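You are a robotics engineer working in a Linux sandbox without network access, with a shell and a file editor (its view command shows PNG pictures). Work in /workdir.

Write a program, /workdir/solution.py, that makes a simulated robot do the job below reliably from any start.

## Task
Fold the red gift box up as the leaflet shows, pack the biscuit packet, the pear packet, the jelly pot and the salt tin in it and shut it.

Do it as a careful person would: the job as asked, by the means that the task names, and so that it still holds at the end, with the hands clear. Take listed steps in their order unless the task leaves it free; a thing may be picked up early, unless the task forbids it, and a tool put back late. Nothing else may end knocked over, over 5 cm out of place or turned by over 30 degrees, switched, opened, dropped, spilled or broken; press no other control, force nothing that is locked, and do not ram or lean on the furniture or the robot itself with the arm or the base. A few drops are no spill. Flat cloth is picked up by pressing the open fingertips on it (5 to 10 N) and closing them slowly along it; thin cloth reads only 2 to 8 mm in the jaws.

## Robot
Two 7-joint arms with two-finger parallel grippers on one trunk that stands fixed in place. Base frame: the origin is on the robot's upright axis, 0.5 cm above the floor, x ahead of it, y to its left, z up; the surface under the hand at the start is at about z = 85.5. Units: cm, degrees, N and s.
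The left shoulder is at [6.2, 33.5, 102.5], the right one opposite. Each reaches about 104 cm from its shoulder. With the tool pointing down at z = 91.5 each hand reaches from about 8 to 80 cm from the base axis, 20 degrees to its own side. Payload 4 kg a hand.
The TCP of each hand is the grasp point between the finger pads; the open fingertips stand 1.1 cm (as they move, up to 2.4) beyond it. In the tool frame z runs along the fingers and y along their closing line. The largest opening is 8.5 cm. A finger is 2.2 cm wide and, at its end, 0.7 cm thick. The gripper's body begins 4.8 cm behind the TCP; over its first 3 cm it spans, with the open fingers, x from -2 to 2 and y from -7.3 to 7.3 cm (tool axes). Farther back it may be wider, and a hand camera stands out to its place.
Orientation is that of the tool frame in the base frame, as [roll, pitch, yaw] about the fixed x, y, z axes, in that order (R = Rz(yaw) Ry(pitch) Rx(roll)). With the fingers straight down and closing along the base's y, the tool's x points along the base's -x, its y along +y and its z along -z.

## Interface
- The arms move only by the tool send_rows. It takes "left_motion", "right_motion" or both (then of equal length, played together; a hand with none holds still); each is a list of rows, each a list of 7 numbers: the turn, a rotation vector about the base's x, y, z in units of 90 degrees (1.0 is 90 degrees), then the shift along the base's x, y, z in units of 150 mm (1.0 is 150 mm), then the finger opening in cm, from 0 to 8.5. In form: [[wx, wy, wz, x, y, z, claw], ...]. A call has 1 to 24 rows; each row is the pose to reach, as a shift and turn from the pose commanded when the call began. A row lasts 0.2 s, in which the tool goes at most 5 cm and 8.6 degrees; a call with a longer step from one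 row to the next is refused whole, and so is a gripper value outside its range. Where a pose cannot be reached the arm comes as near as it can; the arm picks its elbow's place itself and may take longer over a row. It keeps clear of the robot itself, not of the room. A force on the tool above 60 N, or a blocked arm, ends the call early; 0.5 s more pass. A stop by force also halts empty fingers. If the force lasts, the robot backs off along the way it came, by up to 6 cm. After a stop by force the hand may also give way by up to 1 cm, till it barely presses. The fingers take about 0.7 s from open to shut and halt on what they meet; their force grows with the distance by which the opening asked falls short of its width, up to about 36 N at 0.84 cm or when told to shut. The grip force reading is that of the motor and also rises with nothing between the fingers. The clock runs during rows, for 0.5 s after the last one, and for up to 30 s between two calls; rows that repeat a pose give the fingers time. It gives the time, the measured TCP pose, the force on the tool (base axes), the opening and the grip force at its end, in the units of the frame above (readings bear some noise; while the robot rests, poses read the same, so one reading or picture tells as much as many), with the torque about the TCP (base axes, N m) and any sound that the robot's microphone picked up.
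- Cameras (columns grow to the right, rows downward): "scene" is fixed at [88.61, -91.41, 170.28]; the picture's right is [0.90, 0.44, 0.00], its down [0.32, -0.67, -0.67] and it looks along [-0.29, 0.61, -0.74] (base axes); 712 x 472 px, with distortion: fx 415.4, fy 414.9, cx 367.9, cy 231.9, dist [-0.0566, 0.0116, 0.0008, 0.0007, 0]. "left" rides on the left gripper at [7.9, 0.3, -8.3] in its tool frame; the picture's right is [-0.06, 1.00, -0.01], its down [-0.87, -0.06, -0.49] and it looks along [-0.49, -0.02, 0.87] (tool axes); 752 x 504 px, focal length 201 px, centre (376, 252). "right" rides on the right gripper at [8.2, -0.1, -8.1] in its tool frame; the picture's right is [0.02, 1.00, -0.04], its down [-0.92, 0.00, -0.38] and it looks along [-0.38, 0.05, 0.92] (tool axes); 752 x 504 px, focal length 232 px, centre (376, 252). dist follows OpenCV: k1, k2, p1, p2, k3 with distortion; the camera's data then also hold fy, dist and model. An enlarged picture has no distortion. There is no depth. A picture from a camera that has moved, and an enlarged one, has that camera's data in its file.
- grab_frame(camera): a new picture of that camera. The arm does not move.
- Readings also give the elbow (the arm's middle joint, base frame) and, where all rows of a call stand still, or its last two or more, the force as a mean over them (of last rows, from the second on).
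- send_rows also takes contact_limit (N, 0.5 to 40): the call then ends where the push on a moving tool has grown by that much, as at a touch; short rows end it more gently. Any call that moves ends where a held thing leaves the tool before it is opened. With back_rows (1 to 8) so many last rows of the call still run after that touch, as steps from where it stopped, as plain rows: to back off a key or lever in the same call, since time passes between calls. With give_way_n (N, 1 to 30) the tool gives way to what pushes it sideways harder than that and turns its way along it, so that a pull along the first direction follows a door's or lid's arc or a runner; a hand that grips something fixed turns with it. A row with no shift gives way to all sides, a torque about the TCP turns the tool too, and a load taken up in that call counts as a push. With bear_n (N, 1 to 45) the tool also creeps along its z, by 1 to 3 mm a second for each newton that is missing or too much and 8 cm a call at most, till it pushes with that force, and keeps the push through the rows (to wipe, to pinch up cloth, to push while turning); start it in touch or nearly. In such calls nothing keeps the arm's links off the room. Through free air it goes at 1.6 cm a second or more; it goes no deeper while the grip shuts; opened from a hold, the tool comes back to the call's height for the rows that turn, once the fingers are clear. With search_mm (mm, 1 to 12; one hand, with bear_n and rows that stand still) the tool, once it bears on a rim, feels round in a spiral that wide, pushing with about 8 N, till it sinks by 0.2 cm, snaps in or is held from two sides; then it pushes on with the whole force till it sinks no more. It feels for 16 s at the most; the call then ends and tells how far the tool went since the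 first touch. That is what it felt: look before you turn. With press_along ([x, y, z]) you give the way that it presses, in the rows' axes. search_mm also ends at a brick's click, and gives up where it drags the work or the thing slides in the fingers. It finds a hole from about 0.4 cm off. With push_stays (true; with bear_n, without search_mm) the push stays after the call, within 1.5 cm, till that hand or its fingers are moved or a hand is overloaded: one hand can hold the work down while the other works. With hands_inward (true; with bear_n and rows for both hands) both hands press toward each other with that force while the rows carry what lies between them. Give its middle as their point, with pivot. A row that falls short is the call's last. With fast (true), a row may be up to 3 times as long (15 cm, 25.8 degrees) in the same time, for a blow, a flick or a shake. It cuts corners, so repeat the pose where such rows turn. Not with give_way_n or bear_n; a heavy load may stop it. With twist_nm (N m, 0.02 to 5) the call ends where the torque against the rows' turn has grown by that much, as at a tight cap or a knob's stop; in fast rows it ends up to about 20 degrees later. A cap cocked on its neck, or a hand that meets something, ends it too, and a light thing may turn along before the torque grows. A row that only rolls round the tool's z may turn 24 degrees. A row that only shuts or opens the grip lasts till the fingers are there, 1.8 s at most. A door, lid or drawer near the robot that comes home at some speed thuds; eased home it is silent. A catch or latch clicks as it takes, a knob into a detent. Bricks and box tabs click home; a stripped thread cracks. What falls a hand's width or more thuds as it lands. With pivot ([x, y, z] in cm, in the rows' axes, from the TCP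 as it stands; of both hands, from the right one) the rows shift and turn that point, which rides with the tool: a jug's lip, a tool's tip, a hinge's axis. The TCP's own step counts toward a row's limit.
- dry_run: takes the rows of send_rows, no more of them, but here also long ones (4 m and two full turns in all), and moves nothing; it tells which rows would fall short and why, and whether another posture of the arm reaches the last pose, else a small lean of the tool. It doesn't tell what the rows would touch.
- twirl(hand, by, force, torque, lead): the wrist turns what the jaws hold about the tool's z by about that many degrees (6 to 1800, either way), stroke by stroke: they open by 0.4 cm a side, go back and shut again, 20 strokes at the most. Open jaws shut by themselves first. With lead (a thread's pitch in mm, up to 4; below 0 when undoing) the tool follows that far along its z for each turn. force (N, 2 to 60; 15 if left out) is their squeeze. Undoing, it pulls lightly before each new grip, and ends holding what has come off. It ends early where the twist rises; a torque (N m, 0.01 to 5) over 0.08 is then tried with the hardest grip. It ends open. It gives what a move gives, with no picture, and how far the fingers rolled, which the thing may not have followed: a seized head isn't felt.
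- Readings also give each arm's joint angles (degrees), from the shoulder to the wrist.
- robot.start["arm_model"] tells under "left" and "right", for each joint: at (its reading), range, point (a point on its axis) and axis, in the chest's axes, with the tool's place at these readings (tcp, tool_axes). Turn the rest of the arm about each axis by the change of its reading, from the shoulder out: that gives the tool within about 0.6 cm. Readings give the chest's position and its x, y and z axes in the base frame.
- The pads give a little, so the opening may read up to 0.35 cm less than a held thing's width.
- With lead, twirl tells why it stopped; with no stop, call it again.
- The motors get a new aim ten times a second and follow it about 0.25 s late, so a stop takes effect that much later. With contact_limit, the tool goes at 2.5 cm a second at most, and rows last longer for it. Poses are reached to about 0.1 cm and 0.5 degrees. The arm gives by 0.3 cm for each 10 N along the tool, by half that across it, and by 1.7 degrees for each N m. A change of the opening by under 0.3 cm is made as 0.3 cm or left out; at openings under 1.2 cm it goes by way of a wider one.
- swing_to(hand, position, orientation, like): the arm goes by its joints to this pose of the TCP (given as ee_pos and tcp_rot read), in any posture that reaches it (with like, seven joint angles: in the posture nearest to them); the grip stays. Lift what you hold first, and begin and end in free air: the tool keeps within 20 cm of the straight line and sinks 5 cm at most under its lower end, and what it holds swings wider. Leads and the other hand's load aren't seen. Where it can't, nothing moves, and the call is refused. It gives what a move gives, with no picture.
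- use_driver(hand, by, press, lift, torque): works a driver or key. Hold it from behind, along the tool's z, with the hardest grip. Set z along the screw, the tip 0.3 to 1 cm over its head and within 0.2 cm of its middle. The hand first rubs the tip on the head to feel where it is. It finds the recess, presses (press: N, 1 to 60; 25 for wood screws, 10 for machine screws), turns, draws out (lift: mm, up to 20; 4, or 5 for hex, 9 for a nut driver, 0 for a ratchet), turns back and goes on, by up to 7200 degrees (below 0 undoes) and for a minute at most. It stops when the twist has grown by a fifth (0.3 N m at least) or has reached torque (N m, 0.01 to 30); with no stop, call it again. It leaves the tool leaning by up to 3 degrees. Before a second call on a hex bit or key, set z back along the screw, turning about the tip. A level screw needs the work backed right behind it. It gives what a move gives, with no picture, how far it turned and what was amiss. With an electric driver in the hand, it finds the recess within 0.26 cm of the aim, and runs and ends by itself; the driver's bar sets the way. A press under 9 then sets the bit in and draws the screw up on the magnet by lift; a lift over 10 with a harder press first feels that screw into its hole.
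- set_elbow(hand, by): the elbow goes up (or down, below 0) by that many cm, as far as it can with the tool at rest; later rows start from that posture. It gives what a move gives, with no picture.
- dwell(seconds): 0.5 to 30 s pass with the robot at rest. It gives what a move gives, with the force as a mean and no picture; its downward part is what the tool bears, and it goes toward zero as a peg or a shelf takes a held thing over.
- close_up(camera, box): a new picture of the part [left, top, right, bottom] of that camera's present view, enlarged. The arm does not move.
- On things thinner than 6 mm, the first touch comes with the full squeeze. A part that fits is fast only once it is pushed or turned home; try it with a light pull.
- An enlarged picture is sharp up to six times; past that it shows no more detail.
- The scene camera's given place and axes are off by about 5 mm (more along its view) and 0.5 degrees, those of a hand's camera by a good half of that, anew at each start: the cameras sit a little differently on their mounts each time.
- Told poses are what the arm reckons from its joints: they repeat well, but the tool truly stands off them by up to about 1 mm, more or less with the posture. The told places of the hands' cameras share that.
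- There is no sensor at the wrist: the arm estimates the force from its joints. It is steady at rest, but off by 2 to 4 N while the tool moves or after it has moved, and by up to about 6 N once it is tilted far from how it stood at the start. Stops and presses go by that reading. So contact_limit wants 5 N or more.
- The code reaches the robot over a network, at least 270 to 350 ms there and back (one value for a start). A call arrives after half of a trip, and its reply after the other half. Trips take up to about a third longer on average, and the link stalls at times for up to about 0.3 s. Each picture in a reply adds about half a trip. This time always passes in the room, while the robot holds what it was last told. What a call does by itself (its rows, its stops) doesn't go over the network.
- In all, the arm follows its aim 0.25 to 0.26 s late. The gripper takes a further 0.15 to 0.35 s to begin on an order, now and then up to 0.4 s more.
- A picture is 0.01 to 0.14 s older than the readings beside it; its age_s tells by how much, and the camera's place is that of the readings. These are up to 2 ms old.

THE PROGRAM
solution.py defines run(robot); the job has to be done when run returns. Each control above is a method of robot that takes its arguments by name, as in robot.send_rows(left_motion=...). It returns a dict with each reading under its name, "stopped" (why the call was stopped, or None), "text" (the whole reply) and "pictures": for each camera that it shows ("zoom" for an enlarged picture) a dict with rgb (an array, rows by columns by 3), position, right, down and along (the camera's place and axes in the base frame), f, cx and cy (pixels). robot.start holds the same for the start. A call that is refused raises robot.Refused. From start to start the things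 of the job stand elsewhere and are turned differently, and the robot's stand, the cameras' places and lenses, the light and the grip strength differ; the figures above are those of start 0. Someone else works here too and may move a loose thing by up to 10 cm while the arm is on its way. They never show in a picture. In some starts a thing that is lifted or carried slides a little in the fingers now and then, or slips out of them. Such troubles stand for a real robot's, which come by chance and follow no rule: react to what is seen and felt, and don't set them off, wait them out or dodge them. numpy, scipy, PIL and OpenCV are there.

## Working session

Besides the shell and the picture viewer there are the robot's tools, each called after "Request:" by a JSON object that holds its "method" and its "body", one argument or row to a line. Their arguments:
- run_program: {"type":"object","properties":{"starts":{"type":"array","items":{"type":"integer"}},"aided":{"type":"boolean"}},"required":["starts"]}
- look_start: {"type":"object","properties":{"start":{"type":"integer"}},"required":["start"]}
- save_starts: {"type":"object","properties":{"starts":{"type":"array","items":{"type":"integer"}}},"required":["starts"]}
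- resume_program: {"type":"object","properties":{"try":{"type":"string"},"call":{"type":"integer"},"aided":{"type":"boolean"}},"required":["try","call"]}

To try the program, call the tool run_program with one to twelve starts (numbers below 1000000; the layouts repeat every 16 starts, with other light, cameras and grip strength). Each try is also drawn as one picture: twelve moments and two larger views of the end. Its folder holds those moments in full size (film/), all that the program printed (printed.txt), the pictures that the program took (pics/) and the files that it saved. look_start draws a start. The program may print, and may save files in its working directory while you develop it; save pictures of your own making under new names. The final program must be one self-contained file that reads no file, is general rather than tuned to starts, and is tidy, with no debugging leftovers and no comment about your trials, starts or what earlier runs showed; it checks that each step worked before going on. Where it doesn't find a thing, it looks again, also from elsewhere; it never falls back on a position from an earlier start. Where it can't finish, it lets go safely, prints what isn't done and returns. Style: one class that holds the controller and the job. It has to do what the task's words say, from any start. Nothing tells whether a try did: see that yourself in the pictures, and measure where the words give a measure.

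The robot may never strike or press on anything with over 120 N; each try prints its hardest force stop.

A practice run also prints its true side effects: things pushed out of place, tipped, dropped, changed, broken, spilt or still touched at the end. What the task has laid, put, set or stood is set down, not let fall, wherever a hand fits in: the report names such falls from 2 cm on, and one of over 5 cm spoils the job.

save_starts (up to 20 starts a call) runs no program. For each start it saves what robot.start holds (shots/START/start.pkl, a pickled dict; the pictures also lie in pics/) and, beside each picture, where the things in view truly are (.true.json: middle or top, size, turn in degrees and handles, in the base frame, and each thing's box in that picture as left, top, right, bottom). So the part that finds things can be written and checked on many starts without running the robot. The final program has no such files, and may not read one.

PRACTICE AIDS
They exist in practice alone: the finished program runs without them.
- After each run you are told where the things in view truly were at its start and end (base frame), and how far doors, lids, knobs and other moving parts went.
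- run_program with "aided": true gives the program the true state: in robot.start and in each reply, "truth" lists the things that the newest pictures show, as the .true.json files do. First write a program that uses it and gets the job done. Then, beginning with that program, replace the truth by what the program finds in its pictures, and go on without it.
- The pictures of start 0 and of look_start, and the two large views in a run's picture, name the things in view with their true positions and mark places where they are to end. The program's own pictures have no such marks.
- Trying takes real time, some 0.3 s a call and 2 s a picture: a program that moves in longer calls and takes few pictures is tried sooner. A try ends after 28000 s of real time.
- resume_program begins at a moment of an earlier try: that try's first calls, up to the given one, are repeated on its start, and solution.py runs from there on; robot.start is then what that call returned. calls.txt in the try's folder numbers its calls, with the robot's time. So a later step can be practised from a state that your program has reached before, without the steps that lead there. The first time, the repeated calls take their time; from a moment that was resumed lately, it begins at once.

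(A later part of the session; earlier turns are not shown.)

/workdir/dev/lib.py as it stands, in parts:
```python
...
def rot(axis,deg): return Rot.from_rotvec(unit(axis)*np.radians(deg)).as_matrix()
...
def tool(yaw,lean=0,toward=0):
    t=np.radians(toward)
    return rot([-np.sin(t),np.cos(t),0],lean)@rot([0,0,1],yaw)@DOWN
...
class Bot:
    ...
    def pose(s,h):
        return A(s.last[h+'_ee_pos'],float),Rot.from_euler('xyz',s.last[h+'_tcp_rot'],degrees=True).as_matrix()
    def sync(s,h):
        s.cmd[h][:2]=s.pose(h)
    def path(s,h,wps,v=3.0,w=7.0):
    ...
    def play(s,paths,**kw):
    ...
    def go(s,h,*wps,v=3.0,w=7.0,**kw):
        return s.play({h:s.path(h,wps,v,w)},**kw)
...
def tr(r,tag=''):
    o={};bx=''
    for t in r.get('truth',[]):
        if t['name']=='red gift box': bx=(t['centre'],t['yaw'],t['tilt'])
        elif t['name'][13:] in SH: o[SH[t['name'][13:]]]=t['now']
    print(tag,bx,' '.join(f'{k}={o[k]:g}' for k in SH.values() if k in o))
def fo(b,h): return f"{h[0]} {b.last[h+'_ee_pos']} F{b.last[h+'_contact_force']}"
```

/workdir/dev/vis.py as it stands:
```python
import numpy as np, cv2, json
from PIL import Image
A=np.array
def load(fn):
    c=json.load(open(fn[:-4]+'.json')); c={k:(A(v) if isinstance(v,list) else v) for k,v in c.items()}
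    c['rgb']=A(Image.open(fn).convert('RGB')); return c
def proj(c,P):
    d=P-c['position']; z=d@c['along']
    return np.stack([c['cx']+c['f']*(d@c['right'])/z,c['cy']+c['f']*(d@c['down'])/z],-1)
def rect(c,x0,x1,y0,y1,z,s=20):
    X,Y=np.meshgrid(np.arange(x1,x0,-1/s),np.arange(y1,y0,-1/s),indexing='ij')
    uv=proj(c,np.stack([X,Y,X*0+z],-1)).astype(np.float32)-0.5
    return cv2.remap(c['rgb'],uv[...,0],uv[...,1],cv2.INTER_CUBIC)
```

Request:
{"method": "resume_program", "body": {
  "try": "007_start0",
  "call": 7,
  "aided": true
}}

```text
start 0: the program ran to its end; ended at 45 s after 15 calls; force stops 0; side effects: gift box is still touched; picture: runs/008_start0/film.png
truly, at the start (base frame, cm): red gift box middle [51.0, -11.0, 85.6], turned -90.0 degrees; biscuit packet middle [57.9, 25.7, 88.0], turned 13.0 degrees; red gift box inside top [51.4, -11.0, 85.7], turned -90.0 degrees; pear packet middle [58.0, 16.9, 87.9], turned 37.0 degrees; jelly pot middle [49.5, 16.2, 88.5], turned 45.0 degrees; salt tin middle [47.8, 25.2, 88.0], turned 12.0 degrees; red gift box front wall middle [42.0, -11.0, 85.6], turned to 0.0 degrees (shut 90.0, open 0.0); red gift box left front ear middle [42.2, 1.6, 85.6], turned to -0.0 degrees (shut 90.0, open 0.0); red gift box right front ear middle [42.1, -23.5, 85.6], turned to -0.0 degrees (shut 90.0, open 0.0); red gift box left outer wall middle [51.1, 2.0, 85.6], turned to 0.0 degrees (shut 90.0, open 0.0); red gift box right outer wall middle [50.9, -24.0, 85.6], turned to 0.0 degrees (shut 90.0, open 0.0); red gift box left wall top middle [51.1, 5.1, 85.6], turned to 0.0 degrees (shut 90.0, open 0.0); red gift box right wall top middle [50.9, -27.1, 85.6], turned to 0.0 degrees (shut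 90.0, open 0.0); red gift box left inner wall middle [51.1, 8.2, 85.6], turned to 0.0 degrees (shut 90.0, open 0.0); red gift box back wall middle [60.0, -11.1, 85.6], turned to -0.0 degrees (shut 90.0, open 0.0); red gift box right inner wall middle [50.9, -30.2, 85.6], turned to 0.0 degrees (shut 90.0, open 0.0)
truly, at the end (base frame, cm): red gift box middle [51.2, -11.0, 85.6], turned -89.0 degrees; biscuit packet middle [57.9, 25.7, 88.0], turned 13.0 degrees; red gift box inside top [51.6, -11.0, 85.7], turned -89.0 degrees; pear packet middle [58.0, 16.9, 87.9], turned 37.0 degrees; jelly pot middle [49.5, 16.2, 88.5], turned 45.0 degrees; salt tin middle [47.8, 25.2, 88.0], turned 12.0 degrees; red gift box left outer wall middle [51.1, 1.9, 85.6], turned to 0.0 degrees (shut 90.0, open 0.0); red gift box left wall top middle [51.1, 5.1, 85.6], turned to -0.0 degrees (shut 90.0, open 0.0); red gift box left back ear middle [59.9, 1.6, 85.6], turned to 0.0 degrees (shut 90.0, open 0.0); red gift box left front ear middle [42.2, 1.4, 85.6], turned to 0.0 degrees (shut 90.0, open 0.0); red gift box right front ear middle [42.5, -23.7, 85.6], turned to 0.0 degrees (shut 90.0, open 0.0); red gift box left inner wall middle [51.0, 8.2, 85.6], turned to -0.0 degrees (shut 90.0, open 0.0); red gift box back wall middle [60.2, -11.0, 85.6], turned to -0.0 degrees (shut 90.0, open 0.0); red gift box front wall middle [42.2, -11.1, 85.6], turned to 0.4 degrees (shut 90.0, open 0.0); red gift box left lid wing middle [69.2, 0.6, 85.6], turned to 0.0 degrees (shut 90.0, open 0.0); red gift box right outer wall middle [51.3, -24.0, 85.6], turned to 0.0 degrees (shut 90.0, open 0.0)
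truly, parts that move: red gift box front wall turns from 90 (shut) to 0 (open) degrees: 0 at the start, 0 to 0.4 on the way, 0.4 at the end; red gift box left front ear turns from 90 (shut) to 0 (open) degrees: -0 at the start, -0 to -0 on the way, 0 at the end; red gift box right front ear turns from 90 (shut) to 0 (open) degrees: -0 at the start, -0 to -0 on the way, 0 at the end; red gift box left outer wall turns from 90 (shut) to 0 (open) degrees: 0 at the start, 0 to 0 on the way, 0 at the end; red gift box right outer wall turns from 90 (shut) to 0 (open) degrees: 0 at the start, 0 to 0 on the way, 0 at the end; red gift box left wall top turns from 90 (shut) to 0 (open) degrees: 0 at the start, 0 to 0 on the way, -0 at the end; red gift box right wall top turns from 90 (shut) to 0 (open) degrees: 0 at the start, 0 to 0 on the way, -0 at the end; red gift box left inner wall turns from 90 (shut) to 0 (open) degrees: 0 at the start, 0 to 0 on the way, -0 at the end
l [52.01, -2.97, 88.28] F[0.6, 1.1, 1.0] r [37.01, -17.99, 87.9] F[0.4, 1.0, 0.9]
l [52.01, -2.97, 88.26] F[-0.4, 1.9, 5.1]
r [37.81, -17.99, 87.92] F[-0.4, 0.1, 1.2] ([51.0, -11.0, 85.6], -90.0, 0) FW=0 BW=0 LFE=0 RFE=0 LBE=0 LO=0 RO=0 LT=-0 RT=0 LI=-0
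r [38.05, -18.01, 87.92] F[-0.8, -0.3, 1.1] ([51.0, -11.0, 85.6], -90.0, 0) FW=0 BW=-0 LFE=0 RFE=0 LBE=0 LO=0 RO=0 LT=-0 RT=0 LI=-0
r [38.11, -17.99, 87.94] F[-1.0, 0.1, 1.2] ([51.1, -11.0, 85.6], -90.0, 0) FW=0 BW=-0 LFE=0 RFE=0 LBE=0 LO=0 RO=0 LT=-0 RT=0 LI=-0
r [38.22, -18.04, 87.95] F[-0.8, -0.3, 1.3] ([51.2, -11.0, 85.6], -90.0, 0) FW=-0 BW=-0 LFE=0 RFE=0 LBE=0 LO=0 RO=0 LT=-0 RT=0 LI=-0
r [38.28, -18.0, 87.93] F[-1.0, -1.0, 1.2] ([51.2, -11.0, 85.6], -90.0, 0) FW=0 BW=-0 LFE=0 RFE=0 LBE=0 LO=0 RO=0 LT=-0 RT=-0 LI=-0
r [38.34, -17.97, 88.38] F[0.0, -0.4, 0.8] ([51.2, -11.0, 85.6], -89.0, 0) FW=0.4 BW=-0 LFE=0 RFE=0 LBE=0 LO=0 RO=0 LT=-0 RT=-0 LI=-0
r [38.43, -17.95, 88.9] F[0.0, -0.2, -0.1] ([51.2, -11.0, 85.6], -89.0, 0) FW=0.4 BW=-0 LFE=0 RFE=0 LBE=0 LO=0 RO=0 LT=-0 RT=-0 LI=-0
r [38.72, -17.97, 89.82] F[-0.1, 0.2, 0.0] ([51.2, -11.0, 85.6], -89.0, 0) FW=0.4 BW=-0 LFE=0 RFE=0 LBE=0 LO=0 RO=0 LT=-0 RT=-0 LI=-0
r [39.06, -18.02, 90.63] F[-0.7, 0.7, 1.0] ([51.2, -11.0, 85.6], -89.0, 0) FW=0.4 BW=-0 LFE=0 RFE=0 LBE=0 LO=0 RO=0 LT=-0 RT=-0 LI=-0
r [39.89, -17.98, 91.75] F[0.5, 0.3, -0.3] ([51.2, -11.0, 85.6], -89.0, 0) FW=0.4 BW=-0 LFE=0 RFE=0 LBE=0 LO=0 RO=0 LT=-0 RT=-0 LI=-0
r [41.01, -18.03, 92.65] F[-0.6, -0.5, 0.0] ([51.2, -11.0, 85.6], -89.0, 0) FW=0.4 BW=-0 LFE=0 RFE=0 LBE=0 LO=0 RO=0 LT=-0 RT=-0 LI=-0
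r [35.98, -18.04, 92.93] F[0.6, -1.4, 1.0] ([51.2, -11.0, 85.6], -89.0, 0) FW=0.4 BW=-0 LFE=0 RFE=0 LBE=0 LO=0 RO=0 LT=-0 LI=-0 LW=0
 ([51.2, -11.0, 85.6], -89.0, 0) FW=0.4 BW=-0 LFE=0 RFE=0 LBE=0 LO=0 RO=0 LT=-0 LI=-0 LW=0
 ([51.2, -11.0, 85.6], -89.0, 0) FW=0.4 BW=-0 LFE=0 RFE=0 LBE=0 LO=0 RO=0 LT=-0 LI=-0 LW=0
```

```bash
cd /workdir; cat > dev/e1.py <<'E'
def run(robot):
    b=Bot(robot)
    b.go('left',([52,-3,91],),([55,-14,91],),([55,-14,88.3],))
    for i in range(3):
        b.go('left',(b.cmd['left'][0]+[0,0,-0.25],)); print(fo(b,'left'))
    z=87.91; y=-14
    b.go('right',([37,y,z],))
    for x in (37.8,38.0,38.1,38.2,38.3):
        b.go('right',([x,y,z],)); tr(b.last,fo(b,'right'))
        if b.last['right_contact_force'][0]<-6: break
    r=44.85-(x+1.1)
    for a in (2,5,10,20,30,45,60):
        t=np.radians(a)
        b.go('right',([44.85-1.1-r*np.cos(t),y,z+r*np.sin(t)],),v=0.3); tr(b.last,fo(b,'right'))
    b.go('right',([36,y,z+5],)); tr(b.last,fo(b,'right'))
    tr(robot.dwell(seconds=5))
E
cat dev/lib.py dev/e1.py > solution.py
```

```text
(no output)
```

Request:
{"method": "resume_program", "body": {
  "try": "007_start0",
  "call": 7,
  "aided": true
}}

```text
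start 0: the program ran to its end; ended at 51 s after 19 calls; force stops 0; side effects: gift box is still touched; picture: runs/009_start0/film.png
truly, at the start (base frame, cm): red gift box middle [51.0, -11.0, 85.6], turned -90.0 degrees; biscuit packet middle [57.9, 25.7, 88.0], turned 13.0 degrees; red gift box inside top [51.4, -11.0, 85.7], turned -90.0 degrees; pear packet middle [58.0, 16.9, 87.9], turned 37.0 degrees; jelly pot middle [49.5, 16.2, 88.5], turned 45.0 degrees; salt tin middle [47.8, 25.2, 88.0], turned 12.0 degrees; red gift box front wall middle [42.0, -11.0, 85.6], turned to 0.0 degrees (shut 90.0, open 0.0); red gift box left front ear middle [42.2, 1.6, 85.6], turned to -0.0 degrees (shut 90.0, open 0.0); red gift box right front ear middle [42.1, -23.5, 85.6], turned to -0.0 degrees (shut 90.0, open 0.0); red gift box left outer wall middle [51.1, 2.0, 85.6], turned to 0.0 degrees (shut 90.0, open 0.0); red gift box right outer wall middle [50.9, -24.0, 85.6], turned to 0.0 degrees (shut 90.0, open 0.0); red gift box left wall top middle [51.1, 5.1, 85.6], turned to 0.0 degrees (shut 90.0, open 0.0); red gift box right wall top middle [50.9, -27.1, 85.6], turned to 0.0 degrees (shut 90.0, open 0.0); red gift box left inner wall middle [51.1, 8.2, 85.6], turned to 0.0 degrees (shut 90.0, open 0.0); red gift box back wall middle [60.0, -11.1, 85.6], turned to -0.0 degrees (shut 90.0, open 0.0); red gift box right inner wall middle [50.9, -30.2, 85.6], turned to 0.0 degrees (shut 90.0, open 0.0)
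truly, at the end (base frame, cm): red gift box middle [51.2, -11.1, 85.6], turned -90.0 degrees; biscuit packet middle [57.9, 25.7, 88.0], turned 13.0 degrees; red gift box inside top [51.6, -11.1, 85.7], turned -90.0 degrees; pear packet middle [58.0, 16.9, 87.9], turned 37.0 degrees; jelly pot middle [49.5, 16.2, 88.5], turned 45.0 degrees; salt tin middle [47.8, 25.2, 88.0], turned 12.0 degrees; red gift box back wall middle [60.2, -11.1, 85.6], turned to 0.0 degrees (shut 90.0, open 0.0); red gift box front wall middle [42.2, -11.1, 85.6], turned to 0.3 degrees (shut 90.0, open 0.0); red gift box right back ear middle [60.0, -23.7, 85.6], turned to 0.0 degrees (shut 90.0, open 0.0); red gift box right outer wall middle [51.2, -24.1, 85.6], turned to 0.0 degrees (shut 90.0, open 0.0); red gift box right front ear middle [42.3, -23.6, 85.6], turned to 0.0 degrees (shut 90.0, open 0.0); red gift box right wall top middle [51.1, -27.2, 85.6], turned to -0.0 degrees (shut 90.0, open 0.0); red gift box lid middle [69.1, -11.1, 85.6], turned to -0.0 degrees (shut 90.0, open 0.0); red gift box left back ear middle [60.1, 1.4, 85.6], turned to 0.0 degrees (shut 90.0, open 0.0); fondue fork drawer middle [59.7, -8.3, 73.5], slid to 0.0 (shut 0.0, open 36.1); red gift box left outer wall middle [51.2, 1.9, 85.6], turned to 0.0 degrees (shut 90.0, open 0.0)
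truly, parts that move: red gift box front wall turns from 90 (shut) to 0 (open) degrees: 0 at the start, 0 to 0.5 on the way, 0.3 at the end; red gift box left front ear turns from 90 (shut) to 0 (open) degrees: -0 at the start, -0 to -0 on the way, 0 at the end; red gift box right front ear turns from 90 (shut) to 0 (open) degrees: -0 at the start, -0 to -0 on the way, 0 at the end; red gift box left outer wall turns from 90 (shut) to 0 (open) degrees: 0 at the start, 0 to 0 on the way, 0 at the end; red gift box right outer wall turns from 90 (shut) to 0 (open) degrees: 0 at the start, 0 to 0 on the way, 0 at the end; red gift box left wall top turns from 90 (shut) to 0 (open) degrees: 0 at the start, 0 to 0 on the way, -0 at the end; red gift box right wall top turns from 90 (shut) to 0 (open) degrees: 0 at the start, 0 to 0 on the way, -0 at the end; red gift box left inner wall turns from 90 (shut) to 0 (open) degrees: 0 at the start, 0 to 0 on the way, -0 at the end
l [55.02, -13.97, 88.27] F[0.7, 0.0, 2.4]
l [55.02, -13.97, 88.26] F[-0.6, 1.0, 5.2]
l [55.01, -13.97, 88.24] F[-1.7, 2.0, 9.1]
r [37.83, -14.05, 87.94] F[-0.2, 0.7, 0.7] ([51.0, -11.0, 85.6], -90.0, 0) FW=0 BW=0 LFE=0 RFE=0 LBE=0 RBE=0 RO=0 RT=-0 LID=-0 RW=0
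r [38.03, -14.02, 87.92] F[0.0, 0.5, 0.7] ([51.0, -11.0, 85.6], -90.0, 0) FW=0 BW=0 LFE=0 RFE=0 LBE=0 RBE=0 RO=0 RT=-0 LID=-0 RW=0
r [38.07, -13.97, 87.93] F[-0.4, 0.3, 0.6] ([51.0, -11.0, 85.6], -90.0, 0) FW=-0 BW=0 LFE=0 RFE=0 LBE=0 RBE=0 RO=0 RT=-0 LID=-0 RW=0
r [38.11, -14.04, 87.95] F[-2.4, 1.1, 0.8] ([51.1, -11.1, 85.6], -90.0, 0) FW=-0 BW=0 LFE=0 RFE=0 LBE=0 RBE=0 RO=0 RT=-0 LID=-0 RW=0
r [38.22, -14.02, 87.94] F[-3.3, 1.1, 1.5] ([51.2, -11.1, 85.6], -90.0, 0) FW=-0 BW=0 LFE=0 RFE=0 LBE=0 RBE=0 LO=0 RO=0 RT=-0 LID=-0
r [38.35, -13.94, 88.18] F[1.4, 0.5, 0.8] ([51.2, -11.1, 85.6], -90.0, 0) FW=0.5 BW=0 LFE=0 RFE=0 LBE=0 RBE=0 LO=0 RO=0 RT=-0 LID=-0
r [38.36, -13.98, 88.43] F[1.0, -0.4, -0.2] ([51.2, -11.1, 85.6], -90.0, 0) FW=0.3 BW=0 LFE=0 RFE=0 LBE=0 RBE=0 LO=0 RO=0 RT=-0 LID=-0
r [38.41, -14.01, 88.92] F[-0.2, 0.1, -0.2] ([51.2, -11.1, 85.6], -90.0, 0) FW=0.3 BW=0 LFE=0 RFE=0 LBE=0 RBE=0 LO=0 RO=0 RT=-0 LID=-0
r [38.64, -14.03, 89.83] F[1.3, 0.4, 0.2] ([51.2, -11.1, 85.6], -90.0, 0) FW=0.3 BW=0 LFE=0 RFE=0 LBE=0 RBE=0 LO=0 RO=0 RT=-0 LID=-0
r [39.03, -14.03, 90.73] F[-0.7, 0.1, 1.5] ([51.2, -11.1, 85.6], -90.0, 0) FW=0.3 BW=0 LFE=0 RFE=0 LBE=0 RBE=0 LO=0 RO=0 RT=-0 LID=-0
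r [39.93, -14.04, 91.83] F[-0.8, 1.3, -0.2] ([51.2, -11.1, 85.6], -90.0, 0) FW=0.3 BW=0 RFE=0 LBE=0 RBE=0 LO=0 RO=0 RT=-0 LID=-0 RW=0
r [41.02, -14.02, 92.7] F[-0.5, -0.2, 0.3] ([51.2, -11.1, 85.6], -90.0, 0) FW=0.3 BW=0 RFE=0 LBE=0 RBE=0 LO=0 RO=0 RT=-0 LID=-0 RW=0
r [36.02, -14.06, 92.95] F[-0.1, 0.7, -0.5] ([51.2, -11.1, 85.6], -90.0, 0) FW=0.3 BW=0 RFE=0 LBE=0 RBE=0 LO=0 RO=0 RT=-0 LID=-0 RW=0
 ([51.2, -11.1, 85.6], -90.0, 0) FW=0.3 BW=0 RFE=0 LBE=0 RBE=0 LO=0 RO=0 RT=-0 LID=-0 RW=0
```

```bash
cd /workdir; cat > dev/e1.py <<'E'
def ang(b,n):
    return [t for t in b.last['truth'] if t['name'].endswith(n)][0]
def run(robot):
    b=Bot(robot)
    b.go('left',(b.cmd['left'][0]+[0,0,-0.6],)); print(fo(b,'left'))
    y=-14
    for name,R,g,off,z in (('xface',tool(180),0,1.1,87.92),('yface',tool(-90),0,0.7,87.92),('inner',tool(-90,3,180),6,-3.0+0.1,87.7)):
        x0=ang(b,'front wall')['pivot'][0]
        x=x0-5.8-off-0.6
        b.go('right',([36,y,97],),([x,y,97],R,g),([x,y,z+0.6],))
        b.go('right',([x,y,z-0.6],),v=0.1,contact_limit=5); z=b.cmd['right'][0][2]; print(name,z)
        x+=0.5
        for i in range(8):
            x+=0.15
            b.go('right',([x,y,z],)); print(fo(b,'right'),ang(b,'front wall')['pivot'])
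            if b.last['right_contact_force'][0]<-6.5: break
        r=5.8
        for a in (10,30):
            t=np.radians(a)
            b.go('right',([x+r-r*np.cos(t),y,z+r*np.sin(t)],),v=1.1); print(a,fo(b,'right'),ang(b,'front wall')['now'])
        if ang(b,'front wall')['now']>3: break
    b.go('right',(b.cmd['right'][0]+[-2,0,0],)); tr(b.last,fo(b,'right'))
    tr(robot.dwell(seconds=5))
E
cat dev/lib.py dev/e1.py > solution.py
```

```text
(no output)
```

Request:
{"method": "resume_program", "body": {
  "try": "009_start0",
  "call": 12,
  "aided": true
}}

```text
start 0: the program ran to its end; ended at 93 s after 40 calls; force stops 0; side effects: gift box is still touched; picture: runs/010_start0/film.png
truly, at the start (base frame, cm): red gift box middle [51.0, -11.0, 85.6], turned -90.0 degrees; biscuit packet middle [57.9, 25.7, 88.0], turned 13.0 degrees; red gift box inside top [51.4, -11.0, 85.7], turned -90.0 degrees; pear packet middle [58.0, 16.9, 87.9], turned 37.0 degrees; jelly pot middle [49.5, 16.2, 88.5], turned 45.0 degrees; salt tin middle [47.8, 25.2, 88.0], turned 12.0 degrees; red gift box front wall middle [42.0, -11.0, 85.6], turned to 0.0 degrees (shut 90.0, open 0.0); red gift box left front ear middle [42.2, 1.6, 85.6], turned to -0.0 degrees (shut 90.0, open 0.0); red gift box right front ear middle [42.1, -23.5, 85.6], turned to -0.0 degrees (shut 90.0, open 0.0); red gift box left outer wall middle [51.1, 2.0, 85.6], turned to 0.0 degrees (shut 90.0, open 0.0); red gift box right outer wall middle [50.9, -24.0, 85.6], turned to 0.0 degrees (shut 90.0, open 0.0); red gift box left wall top middle [51.1, 5.1, 85.6], turned to 0.0 degrees (shut 90.0, open 0.0); red gift box right wall top middle [50.9, -27.1, 85.6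], turned to 0.0 degrees (shut 90.0, open 0.0); red gift box left inner wall middle [51.1, 8.2, 85.6], turned to 0.0 degrees (shut 90.0, open 0.0); red gift box back wall middle [60.0, -11.1, 85.6], turned to -0.0 degrees (shut 90.0, open 0.0); red gift box right inner wall middle [50.9, -30.2, 85.6], turned to 0.0 degrees (shut 90.0, open 0.0)
truly, at the end (base frame, cm): red gift box middle [53.8, -10.9, 85.6], turned -89.0 degrees; biscuit packet middle [57.9, 25.7, 88.0], turned 13.0 degrees; red gift box inside top [54.2, -10.9, 85.7], turned -89.0 degrees; pear packet middle [58.0, 16.9, 87.9], turned 37.0 degrees; jelly pot middle [49.5, 16.2, 88.5], turned 45.0 degrees; salt tin middle [47.8, 25.2, 88.0], turned 12.0 degrees; red gift box front wall middle [44.8, -11.0, 85.6], turned to 0.0 degrees (shut 90.0, open 0.0); red gift box back wall middle [62.8, -10.9, 85.6], turned to -0.0 degrees (shut 90.0, open 0.0); red gift box right outer wall middle [53.9, -23.9, 85.6], turned to 0.0 degrees (shut 90.0, open 0.0); red gift box right front ear middle [45.0, -23.6, 85.6], turned to 0.0 degrees (shut 90.0, open 0.0); red gift box right back ear middle [62.7, -23.4, 85.6], turned to 0.0 degrees (shut 90.0, open 0.0); red gift box right wall top middle [53.9, -27.1, 85.6], turned to -0.0 degrees (shut 90.0, open 0.0); red gift box left outer wall middle [53.7, 2.1, 85.6], turned to 0.0 degrees (shut 90.0, open 0.0); red gift box left front ear middle [44.8, 1.5, 85.6], turned to 0.0 degrees (shut 90.0, open 0.0); red gift box right inner wall middle [54.0, -30.2, 85.6], turned to -0.0 degrees (shut 90.0, open 0.0); red gift box lid middle [71.7, -10.8, 85.6], turned to 0.0 degrees (shut 90.0, open 0.0)
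truly, parts that move: red gift box front wall turns from 90 (shut) to 0 (open) degrees: 0 at the start, 0 to 0.6 on the way, 0 at the end; red gift box left front ear turns from 90 (shut) to 0 (open) degrees: -0 at the start, -0 to -0 on the way, 0 at the end; red gift box right front ear turns from 90 (shut) to 0 (open) degrees: -0 at the start, -0 to -0 on the way, 0 at the end; red gift box left outer wall turns from 90 (shut) to 0 (open) degrees: 0 at the start, 0 to 0 on the way, 0 at the end; red gift box right outer wall turns from 90 (shut) to 0 (open) degrees: 0 at the start, 0 to 0 on the way, 0 at the end; red gift box left wall top turns from 90 (shut) to 0 (open) degrees: 0 at the start, 0 to 0 on the way, -0 at the end; red gift box right wall top turns from 90 (shut) to 0 (open) degrees: 0 at the start, 0 to 0 on the way, -0 at the end; red gift box left inner wall turns from 90 (shut) to 0 (open) degrees: 0 at the start, 0 to 0 on the way, -0 at the end
 hand): the force on the tool changed by as much as was asked; the commanded pose now lies on the row's line, as far along as t
xface 87.9
r [38.01, -14.01, 87.91] F[0.0, 0.9, 1.1] [44.9, -11.0, 85.6]
r [38.11, -14.07, 87.93] F[-1.3, 0.7, 1.4] [45.0, -11.0, 85.6]
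r [38.32, -14.05, 87.93] F[-2.0, 0.3, 0.7] [45.2, -11.0, 85.6]
r [38.41, -14.0, 87.93] F[-2.3, -0.3, 0.3] [45.3, -11.0, 85.6]
r [38.6, -13.99, 87.9] F[-2.8, -0.4, 2.3] [45.5, -11.0, 85.6]
r [38.76, -14.07, 87.93] F[-2.2, -0.4, 0.8] [45.6, -11.1, 85.6]
r [38.95, -14.06, 87.93] F[-2.2, 0.1, 0.9] [45.8, -11.1, 85.6]
r [39.0, -14.01, 87.92] F[-1.8, 0.0, 1.2] [45.9, -11.1, 85.6]
10 r [39.18, -14.1, 88.9] F[-0.3, 0.1, 0.0] 0.6
30 r [39.88, -14.08, 90.77] F[0.0, 1.7, -0.2] 0.6
  ! stopped in row 9 (right hand): the force on the tool changed by as much as was asked; the commanded pose now lies on the row's line, as far along as t
yface 87.9
r [39.47, -14.07, 87.92] F[0.0, 0.7, 0.7] [45.9, -11.1, 85.6]
r [39.52, -14.06, 87.92] F[0.0, 0.3, -0.3] [45.9, -11.1, 85.6]
r [39.74, -14.04, 87.91] F[0.2, 0.9, 0.6] [46.1, -11.1, 85.6]
r [39.87, -14.09, 87.9] F[0.5, 1.3, 1.0] [46.2, -11.1, 85.6]
r [40.05, -14.01, 87.93] F[0.4, 0.8, 0.7] [46.4, -11.0, 85.6]
r [40.18, -14.05, 87.93] F[1.1, 0.7, 0.6] [46.6, -11.1, 85.6]
r [40.32, -14.1, 87.93] F[0.1, 0.7, 0.3] [46.7, -11.1, 85.6]
r [40.51, -14.01, 87.92] F[0.0, 0.2, -0.2] [46.9, -11.0, 85.6]
10 r [40.57, -14.06, 88.96] F[0.3, 0.5, -0.1] -0.0
30 r [41.26, -14.07, 90.8] F[-1.2, 0.2, 0.1] -0.0
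  ! stopped in row 10 (right hand): the force on the tool changed by as much as was asked (hand on the other arm); the commanded pose now lies on the row'
inner 87.64
r [43.97, -14.03, 87.65] F[-2.0, -2.5, 1.6] [47.0, -10.9, 85.6]
r [44.1, -14.07, 87.67] F[-2.3, -3.1, 2.9] [47.0, -10.9, 85.6]
r [44.2, -14.0, 87.64] F[-3.3, -3.3, 3.1] [47.0, -10.9, 85.6]
r [44.36, -14.08, 87.64] F[-3.4, -3.4, 2.6] [47.2, -10.9, 85.6]
r [44.46, -14.05, 87.63] F[-4.4, -3.3, 2.4] [47.3, -10.9, 85.6]
r [44.69, -14.1, 87.65] F[-5.1, -3.7, 2.6] [47.5, -11.0, 85.6]
r [44.74, -14.1, 87.63] F[-5.2, -3.9, 2.7] [47.6, -11.0, 85.6]
r [44.91, -14.11, 87.61] F[-4.8, -3.6, 2.6] [47.7, -10.9, 85.6]
10 r [45.03, -14.25, 88.45] F[-1.9, -5.2, -2.6] 0.0
30 r [45.92, -14.17, 90.5] F[-0.2, -4.0, -0.6] 0.0
r [44.0, -14.12, 90.54] F[1.2, -2.5, 0.0] ([53.8, -10.9, 85.6], -89.0, 0) FW=0 BW=0 LFE=0 RFE=0 RBE=0 LO=0 RO=0 RT=-0 RI=-0 LID=-0
 ([53.8, -10.9, 85.6], -89.0, 0) FW=0 BW=-0 LFE=0 RFE=0 RBE=0 LO=0 RO=0 RT=-0 RI=-0 LID=0
```

```bash
cd /workdir; head -3 $(./last)/printed.txt; cat > dev/e1.py <<'E'
def ang(b,n):
    return [t for t in b.last['truth'] if t['name'].endswith(n)][0]
def run(robot):
    b=Bot(robot)
    print(fo(b,'left'))
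    b.last=robot.dwell(seconds=3); print(fo(b,'left'))
    b.play({'left':[tuple(b.cmd['left'])]*6},bear_n=18,push_stays=True); print(fo(b,'left'))
    y=-14
    for name,R,g,off,z in (('xface',tool(180),0,1.1,87.92),('yface',tool(-90),0,0.7,87.92)):
        x0=ang(b,'front wall')['pivot'][0]
        x=x0-5.8-off-0.6
        b.go('right',([36,y,97],),([x,y,97],R,g),([x,y,z+0.6],))
        b.go('right',([x,y,z],),v=0.2)
        x+=0.5
        for i in range(6):
            x+=0.15
            b.go('right',([x,y,z],)); print(fo(b,'right'),fo(b,'left'),ang(b,'front wall')['pivot'][0])
            if b.last['right_contact_force'][0]<-6.5: break
        r=5.8
        for a in (10,30):
            t=np.radians(a)
            b.go('right',([x+r-r*np.cos(t),y,z+r*np.sin(t)],),v=1.1); print(a,fo(b,'right'),ang(b,'front wall')['now'])
        if ang(b,'front wall')['now']>3: break
    b.go('right',(b.cmd['right'][0]+[-2,0,0],)); tr(b.last,fo(b,'right'))
    tr(robot.dwell(seconds=5))
E
cat dev/lib.py dev/e1.py > solution.py
```

```text
l [55.03, -13.98, 88.22] F[-3.7, 4.3, 16.2]
  ! stopped in row 8 (right hand): the force on the tool changed by as much as was asked; the commanded pose now lies on the row's line, as far along as t
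xface 87.9
```

Request:
{"method": "resume_program", "body": {
  "try": "009_start0",
  "call": 12,
  "aided": true
}}

```text
start 0: the program ran to its end; ended at 74 s after 23 calls; force stops 0; side effects: gift box is still touched; picture: runs/011_start0/film.png
truly, at the start (base frame, cm): red gift box middle [51.0, -11.0, 85.6], turned -90.0 degrees; biscuit packet middle [57.9, 25.7, 88.0], turned 13.0 degrees; red gift box inside top [51.4, -11.0, 85.7], turned -90.0 degrees; pear packet middle [58.0, 16.9, 87.9], turned 37.0 degrees; jelly pot middle [49.5, 16.2, 88.5], turned 45.0 degrees; salt tin middle [47.8, 25.2, 88.0], turned 12.0 degrees; red gift box front wall middle [42.0, -11.0, 85.6], turned to 0.0 degrees (shut 90.0, open 0.0); red gift box left front ear middle [42.2, 1.6, 85.6], turned to -0.0 degrees (shut 90.0, open 0.0); red gift box right front ear middle [42.1, -23.5, 85.6], turned to -0.0 degrees (shut 90.0, open 0.0); red gift box left outer wall middle [51.1, 2.0, 85.6], turned to 0.0 degrees (shut 90.0, open 0.0); red gift box right outer wall middle [50.9, -24.0, 85.6], turned to 0.0 degrees (shut 90.0, open 0.0); red gift box left wall top middle [51.1, 5.1, 85.6], turned to 0.0 degrees (shut 90.0, open 0.0); red gift box right wall top middle [50.9, -27.1, 85.6], turned to 0.0 degrees (shut 90.0, open 0.0); red gift box left inner wall middle [51.1, 8.2, 85.6], turned to 0.0 degrees (shut 90.0, open 0.0); red gift box back wall middle [60.0, -11.1, 85.6], turned to -0.0 degrees (shut 90.0, open 0.0); red gift box right inner wall middle [50.9, -30.2, 85.6], turned to 0.0 degrees (shut 90.0, open 0.0)
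truly, at the end (base frame, cm): red gift box middle [51.5, -11.3, 85.6], turned -91.0 degrees; biscuit packet middle [57.9, 25.7, 88.0], turned 13.0 degrees; red gift box inside top [51.9, -11.3, 85.7], turned -91.0 degrees; pear packet middle [58.0, 16.9, 87.9], turned 37.0 degrees; jelly pot middle [49.5, 16.2, 88.5], turned 45.0 degrees; salt tin middle [47.8, 25.2, 88.0], turned 12.0 degrees; red gift box back wall middle [60.6, -11.4, 85.6], turned to 0.0 degrees (shut 90.0, open 0.0); red gift box front wall middle [42.6, -11.2, 86.1], turned to 9.1 degrees (shut 90.0, open 0.0); red gift box right back ear middle [60.3, -24.0, 85.6], turned to 0.0 degrees (shut 90.0, open 0.0); red gift box right outer wall middle [51.4, -24.3, 85.6], turned to 0.0 degrees (shut 90.0, open 0.0); red gift box right front ear middle [42.6, -23.8, 86.0], turned to 0.0 degrees (shut 90.0, open 0.0); red gift box right wall top middle [51.4, -27.4, 85.6], turned to -0.0 degrees (shut 90.0, open 0.0); red gift box lid middle [69.4, -11.5, 85.6], turned to -0.0 degrees (shut 90.0, open 0.0); red gift box left back ear middle [60.5, 1.1, 85.6], turned to 0.0 degrees (shut 90.0, open 0.0); red gift box left outer wall middle [51.7, 1.7, 85.6], turned to 0.0 degrees (shut 90.0, open 0.0); red gift box right lid wing middle [69.5, -23.0, 85.6], turned to 0.0 degrees (shut 90.0, open 0.0)
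truly, parts that move: red gift box front wall turns from 90 (shut) to 0 (open) degrees: 0 at the start, 0 to 29.9 on the way, 9.1 at the end; red gift box left front ear turns from 90 (shut) to 0 (open) degrees: -0 at the start, -0 to -0 on the way, 0 at the end; red gift box right front ear turns from 90 (shut) to 0 (open) degrees: -0 at the start, -0 to -0 on the way, 0 at the end; red gift box left outer wall turns from 90 (shut) to 0 (open) degrees: 0 at the start, 0 to 0 on the way, 0 at the end; red gift box right outer wall turns from 90 (shut) to 0 (open) degrees: 0 at the start, 0 to 0 on the way, 0 at the end; red gift box left wall top turns from 90 (shut) to 0 (open) degrees: 0 at the start, 0 to 0 on the way, 0 at the end; red gift box right wall top turns from 90 (shut) to 0 (open) degrees: 0 at the start, 0 to 0 on the way, -0 at the end; red gift box left inner wall turns from 90 (shut) to 0 (open) degrees: 0 at the start, 0 to 0 on the way, 0 at the end
l [55.04, -13.98, 88.23] F[-1.7, 1.8, 8.9]
l [55.04, -13.99, 88.23] F[-1.7, 2.0, 8.8]
l [55.1, -14.07, 88.23] F[-2.9, 5.9, 16.5]
r [38.1, -14.08, 87.92] F[-0.5, 0.6, 1.0] l [55.11, -14.09, 88.24] F[-2.7, 5.6, 16.3] 45.0
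r [38.15, -14.06, 87.92] F[-3.0, 0.6, 0.8] l [55.14, -14.12, 88.24] F[-1.7, 4.9, 15.9] 45.0
r [38.21, -14.05, 87.91] F[-4.7, 0.5, 0.9] l [55.2, -14.15, 88.24] F[-1.3, 4.6, 16.5] 45.1
r [38.3, -14.07, 87.92] F[-5.0, 1.6, 0.8] l [55.25, -14.18, 88.24] F[-0.3, 3.7, 16.5] 45.2
r [38.45, -14.04, 87.92] F[-6.1, 0.7, 2.0] l [55.33, -14.26, 88.21] F[0.3, 3.8, 16.7] 45.3
r [38.5, -14.04, 87.92] F[-7.5, 0.6, 1.7] l [55.36, -14.27, 88.2] F[0.3, 4.0, 17.8] 45.4
10 r [38.59, -14.02, 88.78] F[-6.5, -0.3, -0.4] 8.7
30 r [39.68, -14.0, 90.85] F[-0.1, 0.1, -0.7] 0.0
r [38.93, -14.05, 87.97] F[-0.1, 0.6, 0.3] l [55.39, -14.28, 88.21] F[1.5, 2.5, 17.7] 45.4
r [39.04, -14.0, 87.92] F[-3.7, 0.9, 0.9] l [55.39, -14.28, 88.21] F[1.6, 2.3, 17.4] 45.4
r [39.07, -14.0, 87.92] F[-5.3, 0.2, 1.8] l [55.39, -14.28, 88.21] F[1.5, 2.4, 17.4] 45.4
r [39.12, -14.0, 87.91] F[-7.0, 0.8, 2.2] l [55.39, -14.28, 88.21] F[1.6, 2.2, 17.4] 45.4
10 r [39.18, -14.02, 88.87] F[-5.3, 1.3, -0.7] 9.4
30 r [39.92, -14.04, 90.8] F[-5.5, 0.8, 0.4] 29.9
r [38.21, -14.05, 90.85] F[0.6, 0.7, 1.2] ([51.5, -11.3, 85.6], -91.0, 0) FW=9.1 BW=0 RFE=0 LBE=0 RBE=0 LO=0 RO=0 RT=-0 LID=-0
 ([51.5, -11.3, 85.6], -91.0, 0) FW=9.1 BW=0 RFE=0 LBE=0 RBE=0 LO=0 RO=0 RT=-0 LID=-0
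```

```bash
cd /workdir; cat > dev/fit0.py <<'E'
import sys; sys.path.insert(0,'dev')
from vis import *
import glob
from scipy.spatial.transform import Rotation as Rot
from scipy.optimize import least_squares
from scipy.ndimage import map_coordinates, gaussian_filter
f=sorted(glob.glob('runs/004_start0/pics/*.png'))
cams=[load(x) for x in [f[1]]+f[3:8]]
half=A([(-11.8,1.3),(-11.8,9.7),(-11.65,10.1),(-11.5,13.0),(-10.1,15.5),(-6.7,15.5),(-5.85,16.4),(-5.5,22),(5.5,22),(5.85,16.4),(6.7,15.5),(10.1,15.5),(11.5,13),(11.65,10.8),(12.6,10.8),(13.7,12),(15.2,13.1),(17.2,14.3),(21.65,14.3),(23.45,9.4),(24.1,8.9),(27.6,8.9),(29.1,7.3),(29.1,0)])
segs=[0,2,3,4,6,7,8,10,11,12,14,15,16,17,18,20,22]
def corr(c,x):
    M=np.column_stack([c['right'],c['down'],c['along']]); M2=M@Rot.from_rotvec(x[:3]).as_matrix()
    return dict(c,position=c['position']+M@x[3:6],right=M2[:,0],down=M2[:,1],along=M2[:,2],f=c['f']*(1+x[6]))
def pts(x):
    h=half+x[10:].reshape(-1,2); P=[];N=[]
    for i in segs:
        a,b=h[i],h[i+1]; n=int(np.linalg.norm(half[i]-half[i+1])/0.3)+2
        for t in np.linspace(0.12,0.88,n) if i!=7 else [0.04,0.35,0.4,0.45,0.5,0.55,0.6,0.65,0.96]:
            d=(b-a)/np.linalg.norm(b-a)
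            for s in (1,-1): P.append((a+(b-a)*t)*[1,s]); N.append(A([-d[1],d[0]*s]))
    c,s=np.cos(x[9]),np.sin(x[9]); R=A([[c,-s],[s,c]])
    P=A(P)@R.T+x[7:9]; N=A(N)@R.T
    return np.c_[P,P[:,0]*0+85.62],np.c_[N,P[:,0]*0]
x=np.zeros(10+half.size); x[7:9]=51,-11
for it,w in enumerate([1.0,0.6,0.3,0.3]):
    P,N=pts(x); obs=[]
    for c in cams:
        cc=corr(c,x); im=c['rgb'].astype(float); S=gaussian_filter(im[...,0]-1.6*im[...,1],0.7)
        t=np.linspace(-w,w,41); uv=proj(cc,P[:,None]+N[:,None]*t[None,:,None])
        pr=map_coordinates(S,[uv[...,1]-0.5,uv[...,0]-0.5],order=3,cval=np.nan)
        g=pr[:,:-2]-pr[:,2:]; ok=np.isfinite(pr).all(1)&(pr[:,0]>20)&(pr[:,-1]<-15)
        br=map_coordinates(im[...,0],[uv[:,-1,1],uv[:,-1,0]],order=1); ok&=br>110
        k=np.nan_to_num(g).argmax(1)+1; obs.append((ok,uv[np.arange(len(P)),k]))
    def res(x):
        P,N=pts(x); r=[]
        for c,(ok,uv) in zip(cams,obs):
            c=corr(c,x); d=c['along']+((uv[:,:1]-c['cx'])*c['right']+(uv[:,1:]-c['cy'])*c['down'])/c['f']
            Q=c['position']+d*((85.62-c['position'][2])/d[:,2:]); r.append(((Q-P)*N).sum(1)[ok])
        return np.r_[np.concatenate(r),x[10:]*0.05]
    o=least_squares(res,x,loss='soft_l1',f_scale=0.04); x=o.x
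    print(len(o.fun),np.median(abs(o.fun)),np.degrees(x[:3]).round(2),x[3:7].round(3),x[7:9].round(2),np.degrees(x[9]))
print((half+x[10:].reshape(-1,2)).round(2).tolist())
def view(c,u0,u1,v0,v1,s):
    U,V=np.meshgrid(np.arange(u1,u0,-1/s),np.arange(v1,v0,-1/s),indexing='ij'); cs,sn=np.cos(x[9]),np.sin(x[9])
    uv=proj(corr(c,x),np.stack([x[7]+cs*U-sn*V,x[8]+sn*U+cs*V,U*0+85.65],-1)).astype(np.float32)-0.5
    a=cv2.remap(c['rgb'],uv[...,0],uv[...,1],cv2.INTER_CUBIC)
    for i in range(u1-u0):
        cv2.putText(a,str(u1-i),(0,i*s+4),0,0.4,(255,255,255))
        for j in range(v1-v0): cv2.circle(a,(j*s,i*s),1,(0,255,255),-1); cv2.putText(a,str(j-v1),(j*s-5,12),0,0.4,(255,255,255))
    return a
Image.fromarray(view(cams[4],0,19,-23,-7,44)).save('pics/m.png')
E
python3 dev/fit0.py
```

```text
2037 0.023584532693694614 [-0.25 -0.38 -0.1 ] [ 0.214  0.405  0.353 -0.006] [ 50.97 -11.1 ] -0.17449203054606333
2257 0.02102132571087187 [-0.28 -0.37 -0.11] [ 0.206  0.388  0.405 -0.008] [ 50.95 -11.1 ] -0.16717841060834787
2287 0.019041722388667064 [-0.26 -0.36 -0.11] [ 0.202  0.395  0.403 -0.008] [ 50.95 -11.1 ] -0.16621499354237249
2279 0.017070613665850557 [-0.26 -0.36 -0.1 ] [ 0.201  0.395  0.402 -0.008] [ 50.94 -11.1 ] -0.17037582758303207
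[[-11.93, 1.3], [-11.94, 9.7], [-11.77, 10.11], [-11.59, 13.01], [-10.15, 15.57], [-6.7, 15.55], [-5.86, 16.4], [-5.57, 22.06], [5.64, 22.05], [5.92, 16.4], [6.7, 15.56], [10.17, 15.57], [11.59, 12.98], [11.73, 10.8], [12.58, 10.82], [13.7, 12.06], [15.32, 13.24], [17.18, 14.26], [21.66, 14.29], [23.41, 9.39], [24.1, 8.86], [27.6, 8.85], [29.18, 7.3], [29.14, -0.0]]
```

View /workdir/pics/m.png

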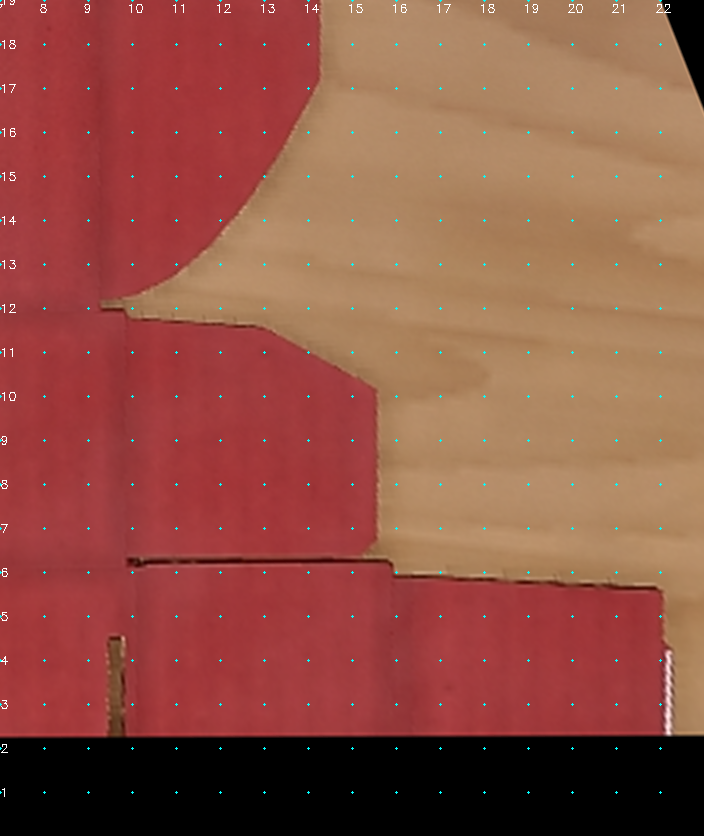

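```bash
cd /workdir; cat >> dev/lib.py <<'E'
def tipz(g): return -3.27+np.sqrt(5.7**2-(g/2-0.55)**2)
def sind(a): return np.sin(np.radians(a))
def cosd(a): return np.cos(np.radians(a))
class Box:
    def __init__(s,x,y,yaw,z): s.o=A([x,y,z]); s.R=rot([0,0,1],yaw); s.yaw=yaw
    def P(s,p): return s.o+s.R@A(p,float)
    def wp(s,p,R,g=0,off=(0,0,0)):
        Rw=s.R@R; return (s.P(p)-Rw@(A(off,float)+[0,0,tipz(g)]),Rw,g)
    def rep(s,b,h):
        p,R=b.pose(h); g=b.last[h+'_finger_gap']
        return f"{h[0]}{(s.R.T@(p+R[:,2]*tipz(g)-s.o)).round(2).tolist()} F{(s.R.T@A(b.last[h+'_contact_force'])).round(1).tolist()} g{g}"
def press(b,h,f=18,**kw):
    b.play({h:[tuple(b.cmd[h])]*5},bear_n=f,push_stays=True,press_along=[0,0,-1],**kw); b.sync(h)
E
cat > dev/e1.py <<'E'
def run(robot):
    b=Bot(robot); B=Box(50.96,-11.06,-0.2,85.5)
    H=tool(180,20,180); R=tool(-90)
    b.play({'left':b.path('left',[B.wp([-10,25,20],H,8.5),B.wp([-2,3,4],H,8.5)]),'right':b.path('right',[B.wp([0,-15,25],tool(100)),B.wp([12.7,-13.6,12],R),B.wp([12.7,-13.6,2],R)])})
    b.go('left',B.wp([-2,3,0.7],H,8.5)); press(b,'left',20); print(B.rep(b,'left'))
    b.go('right',B.wp([12.7,-13.6,0.4],R)); b.go('right',B.wp([12.7,-13.6,-0.03],R),v=0.2); print(B.rep(b,'right'))
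    for u in (12.3,12.1,11.9):
        b.go('right',B.wp([u,-13.0,-0.03],R),v=0.3); tr(b.last,B.rep(b,'right'))
    r=u-0.7-6.1
    for a in (5,10,20,30,40,50,60,70,80):
        R=tool(-90,max(0,a-20)*0.6,180)
        b.go('right',B.wp([6.1+r*cosd(a),-13,r*sind(a)],R,0,[0,0.7,0]),v=0.5); tr(b.last,str(a)+B.rep(b,'right'))
    robot.close_up(camera='scene',box=[300,130,500,263])
E
cat dev/lib.py dev/e1.py > solution.py
```

```text
(no output)
```

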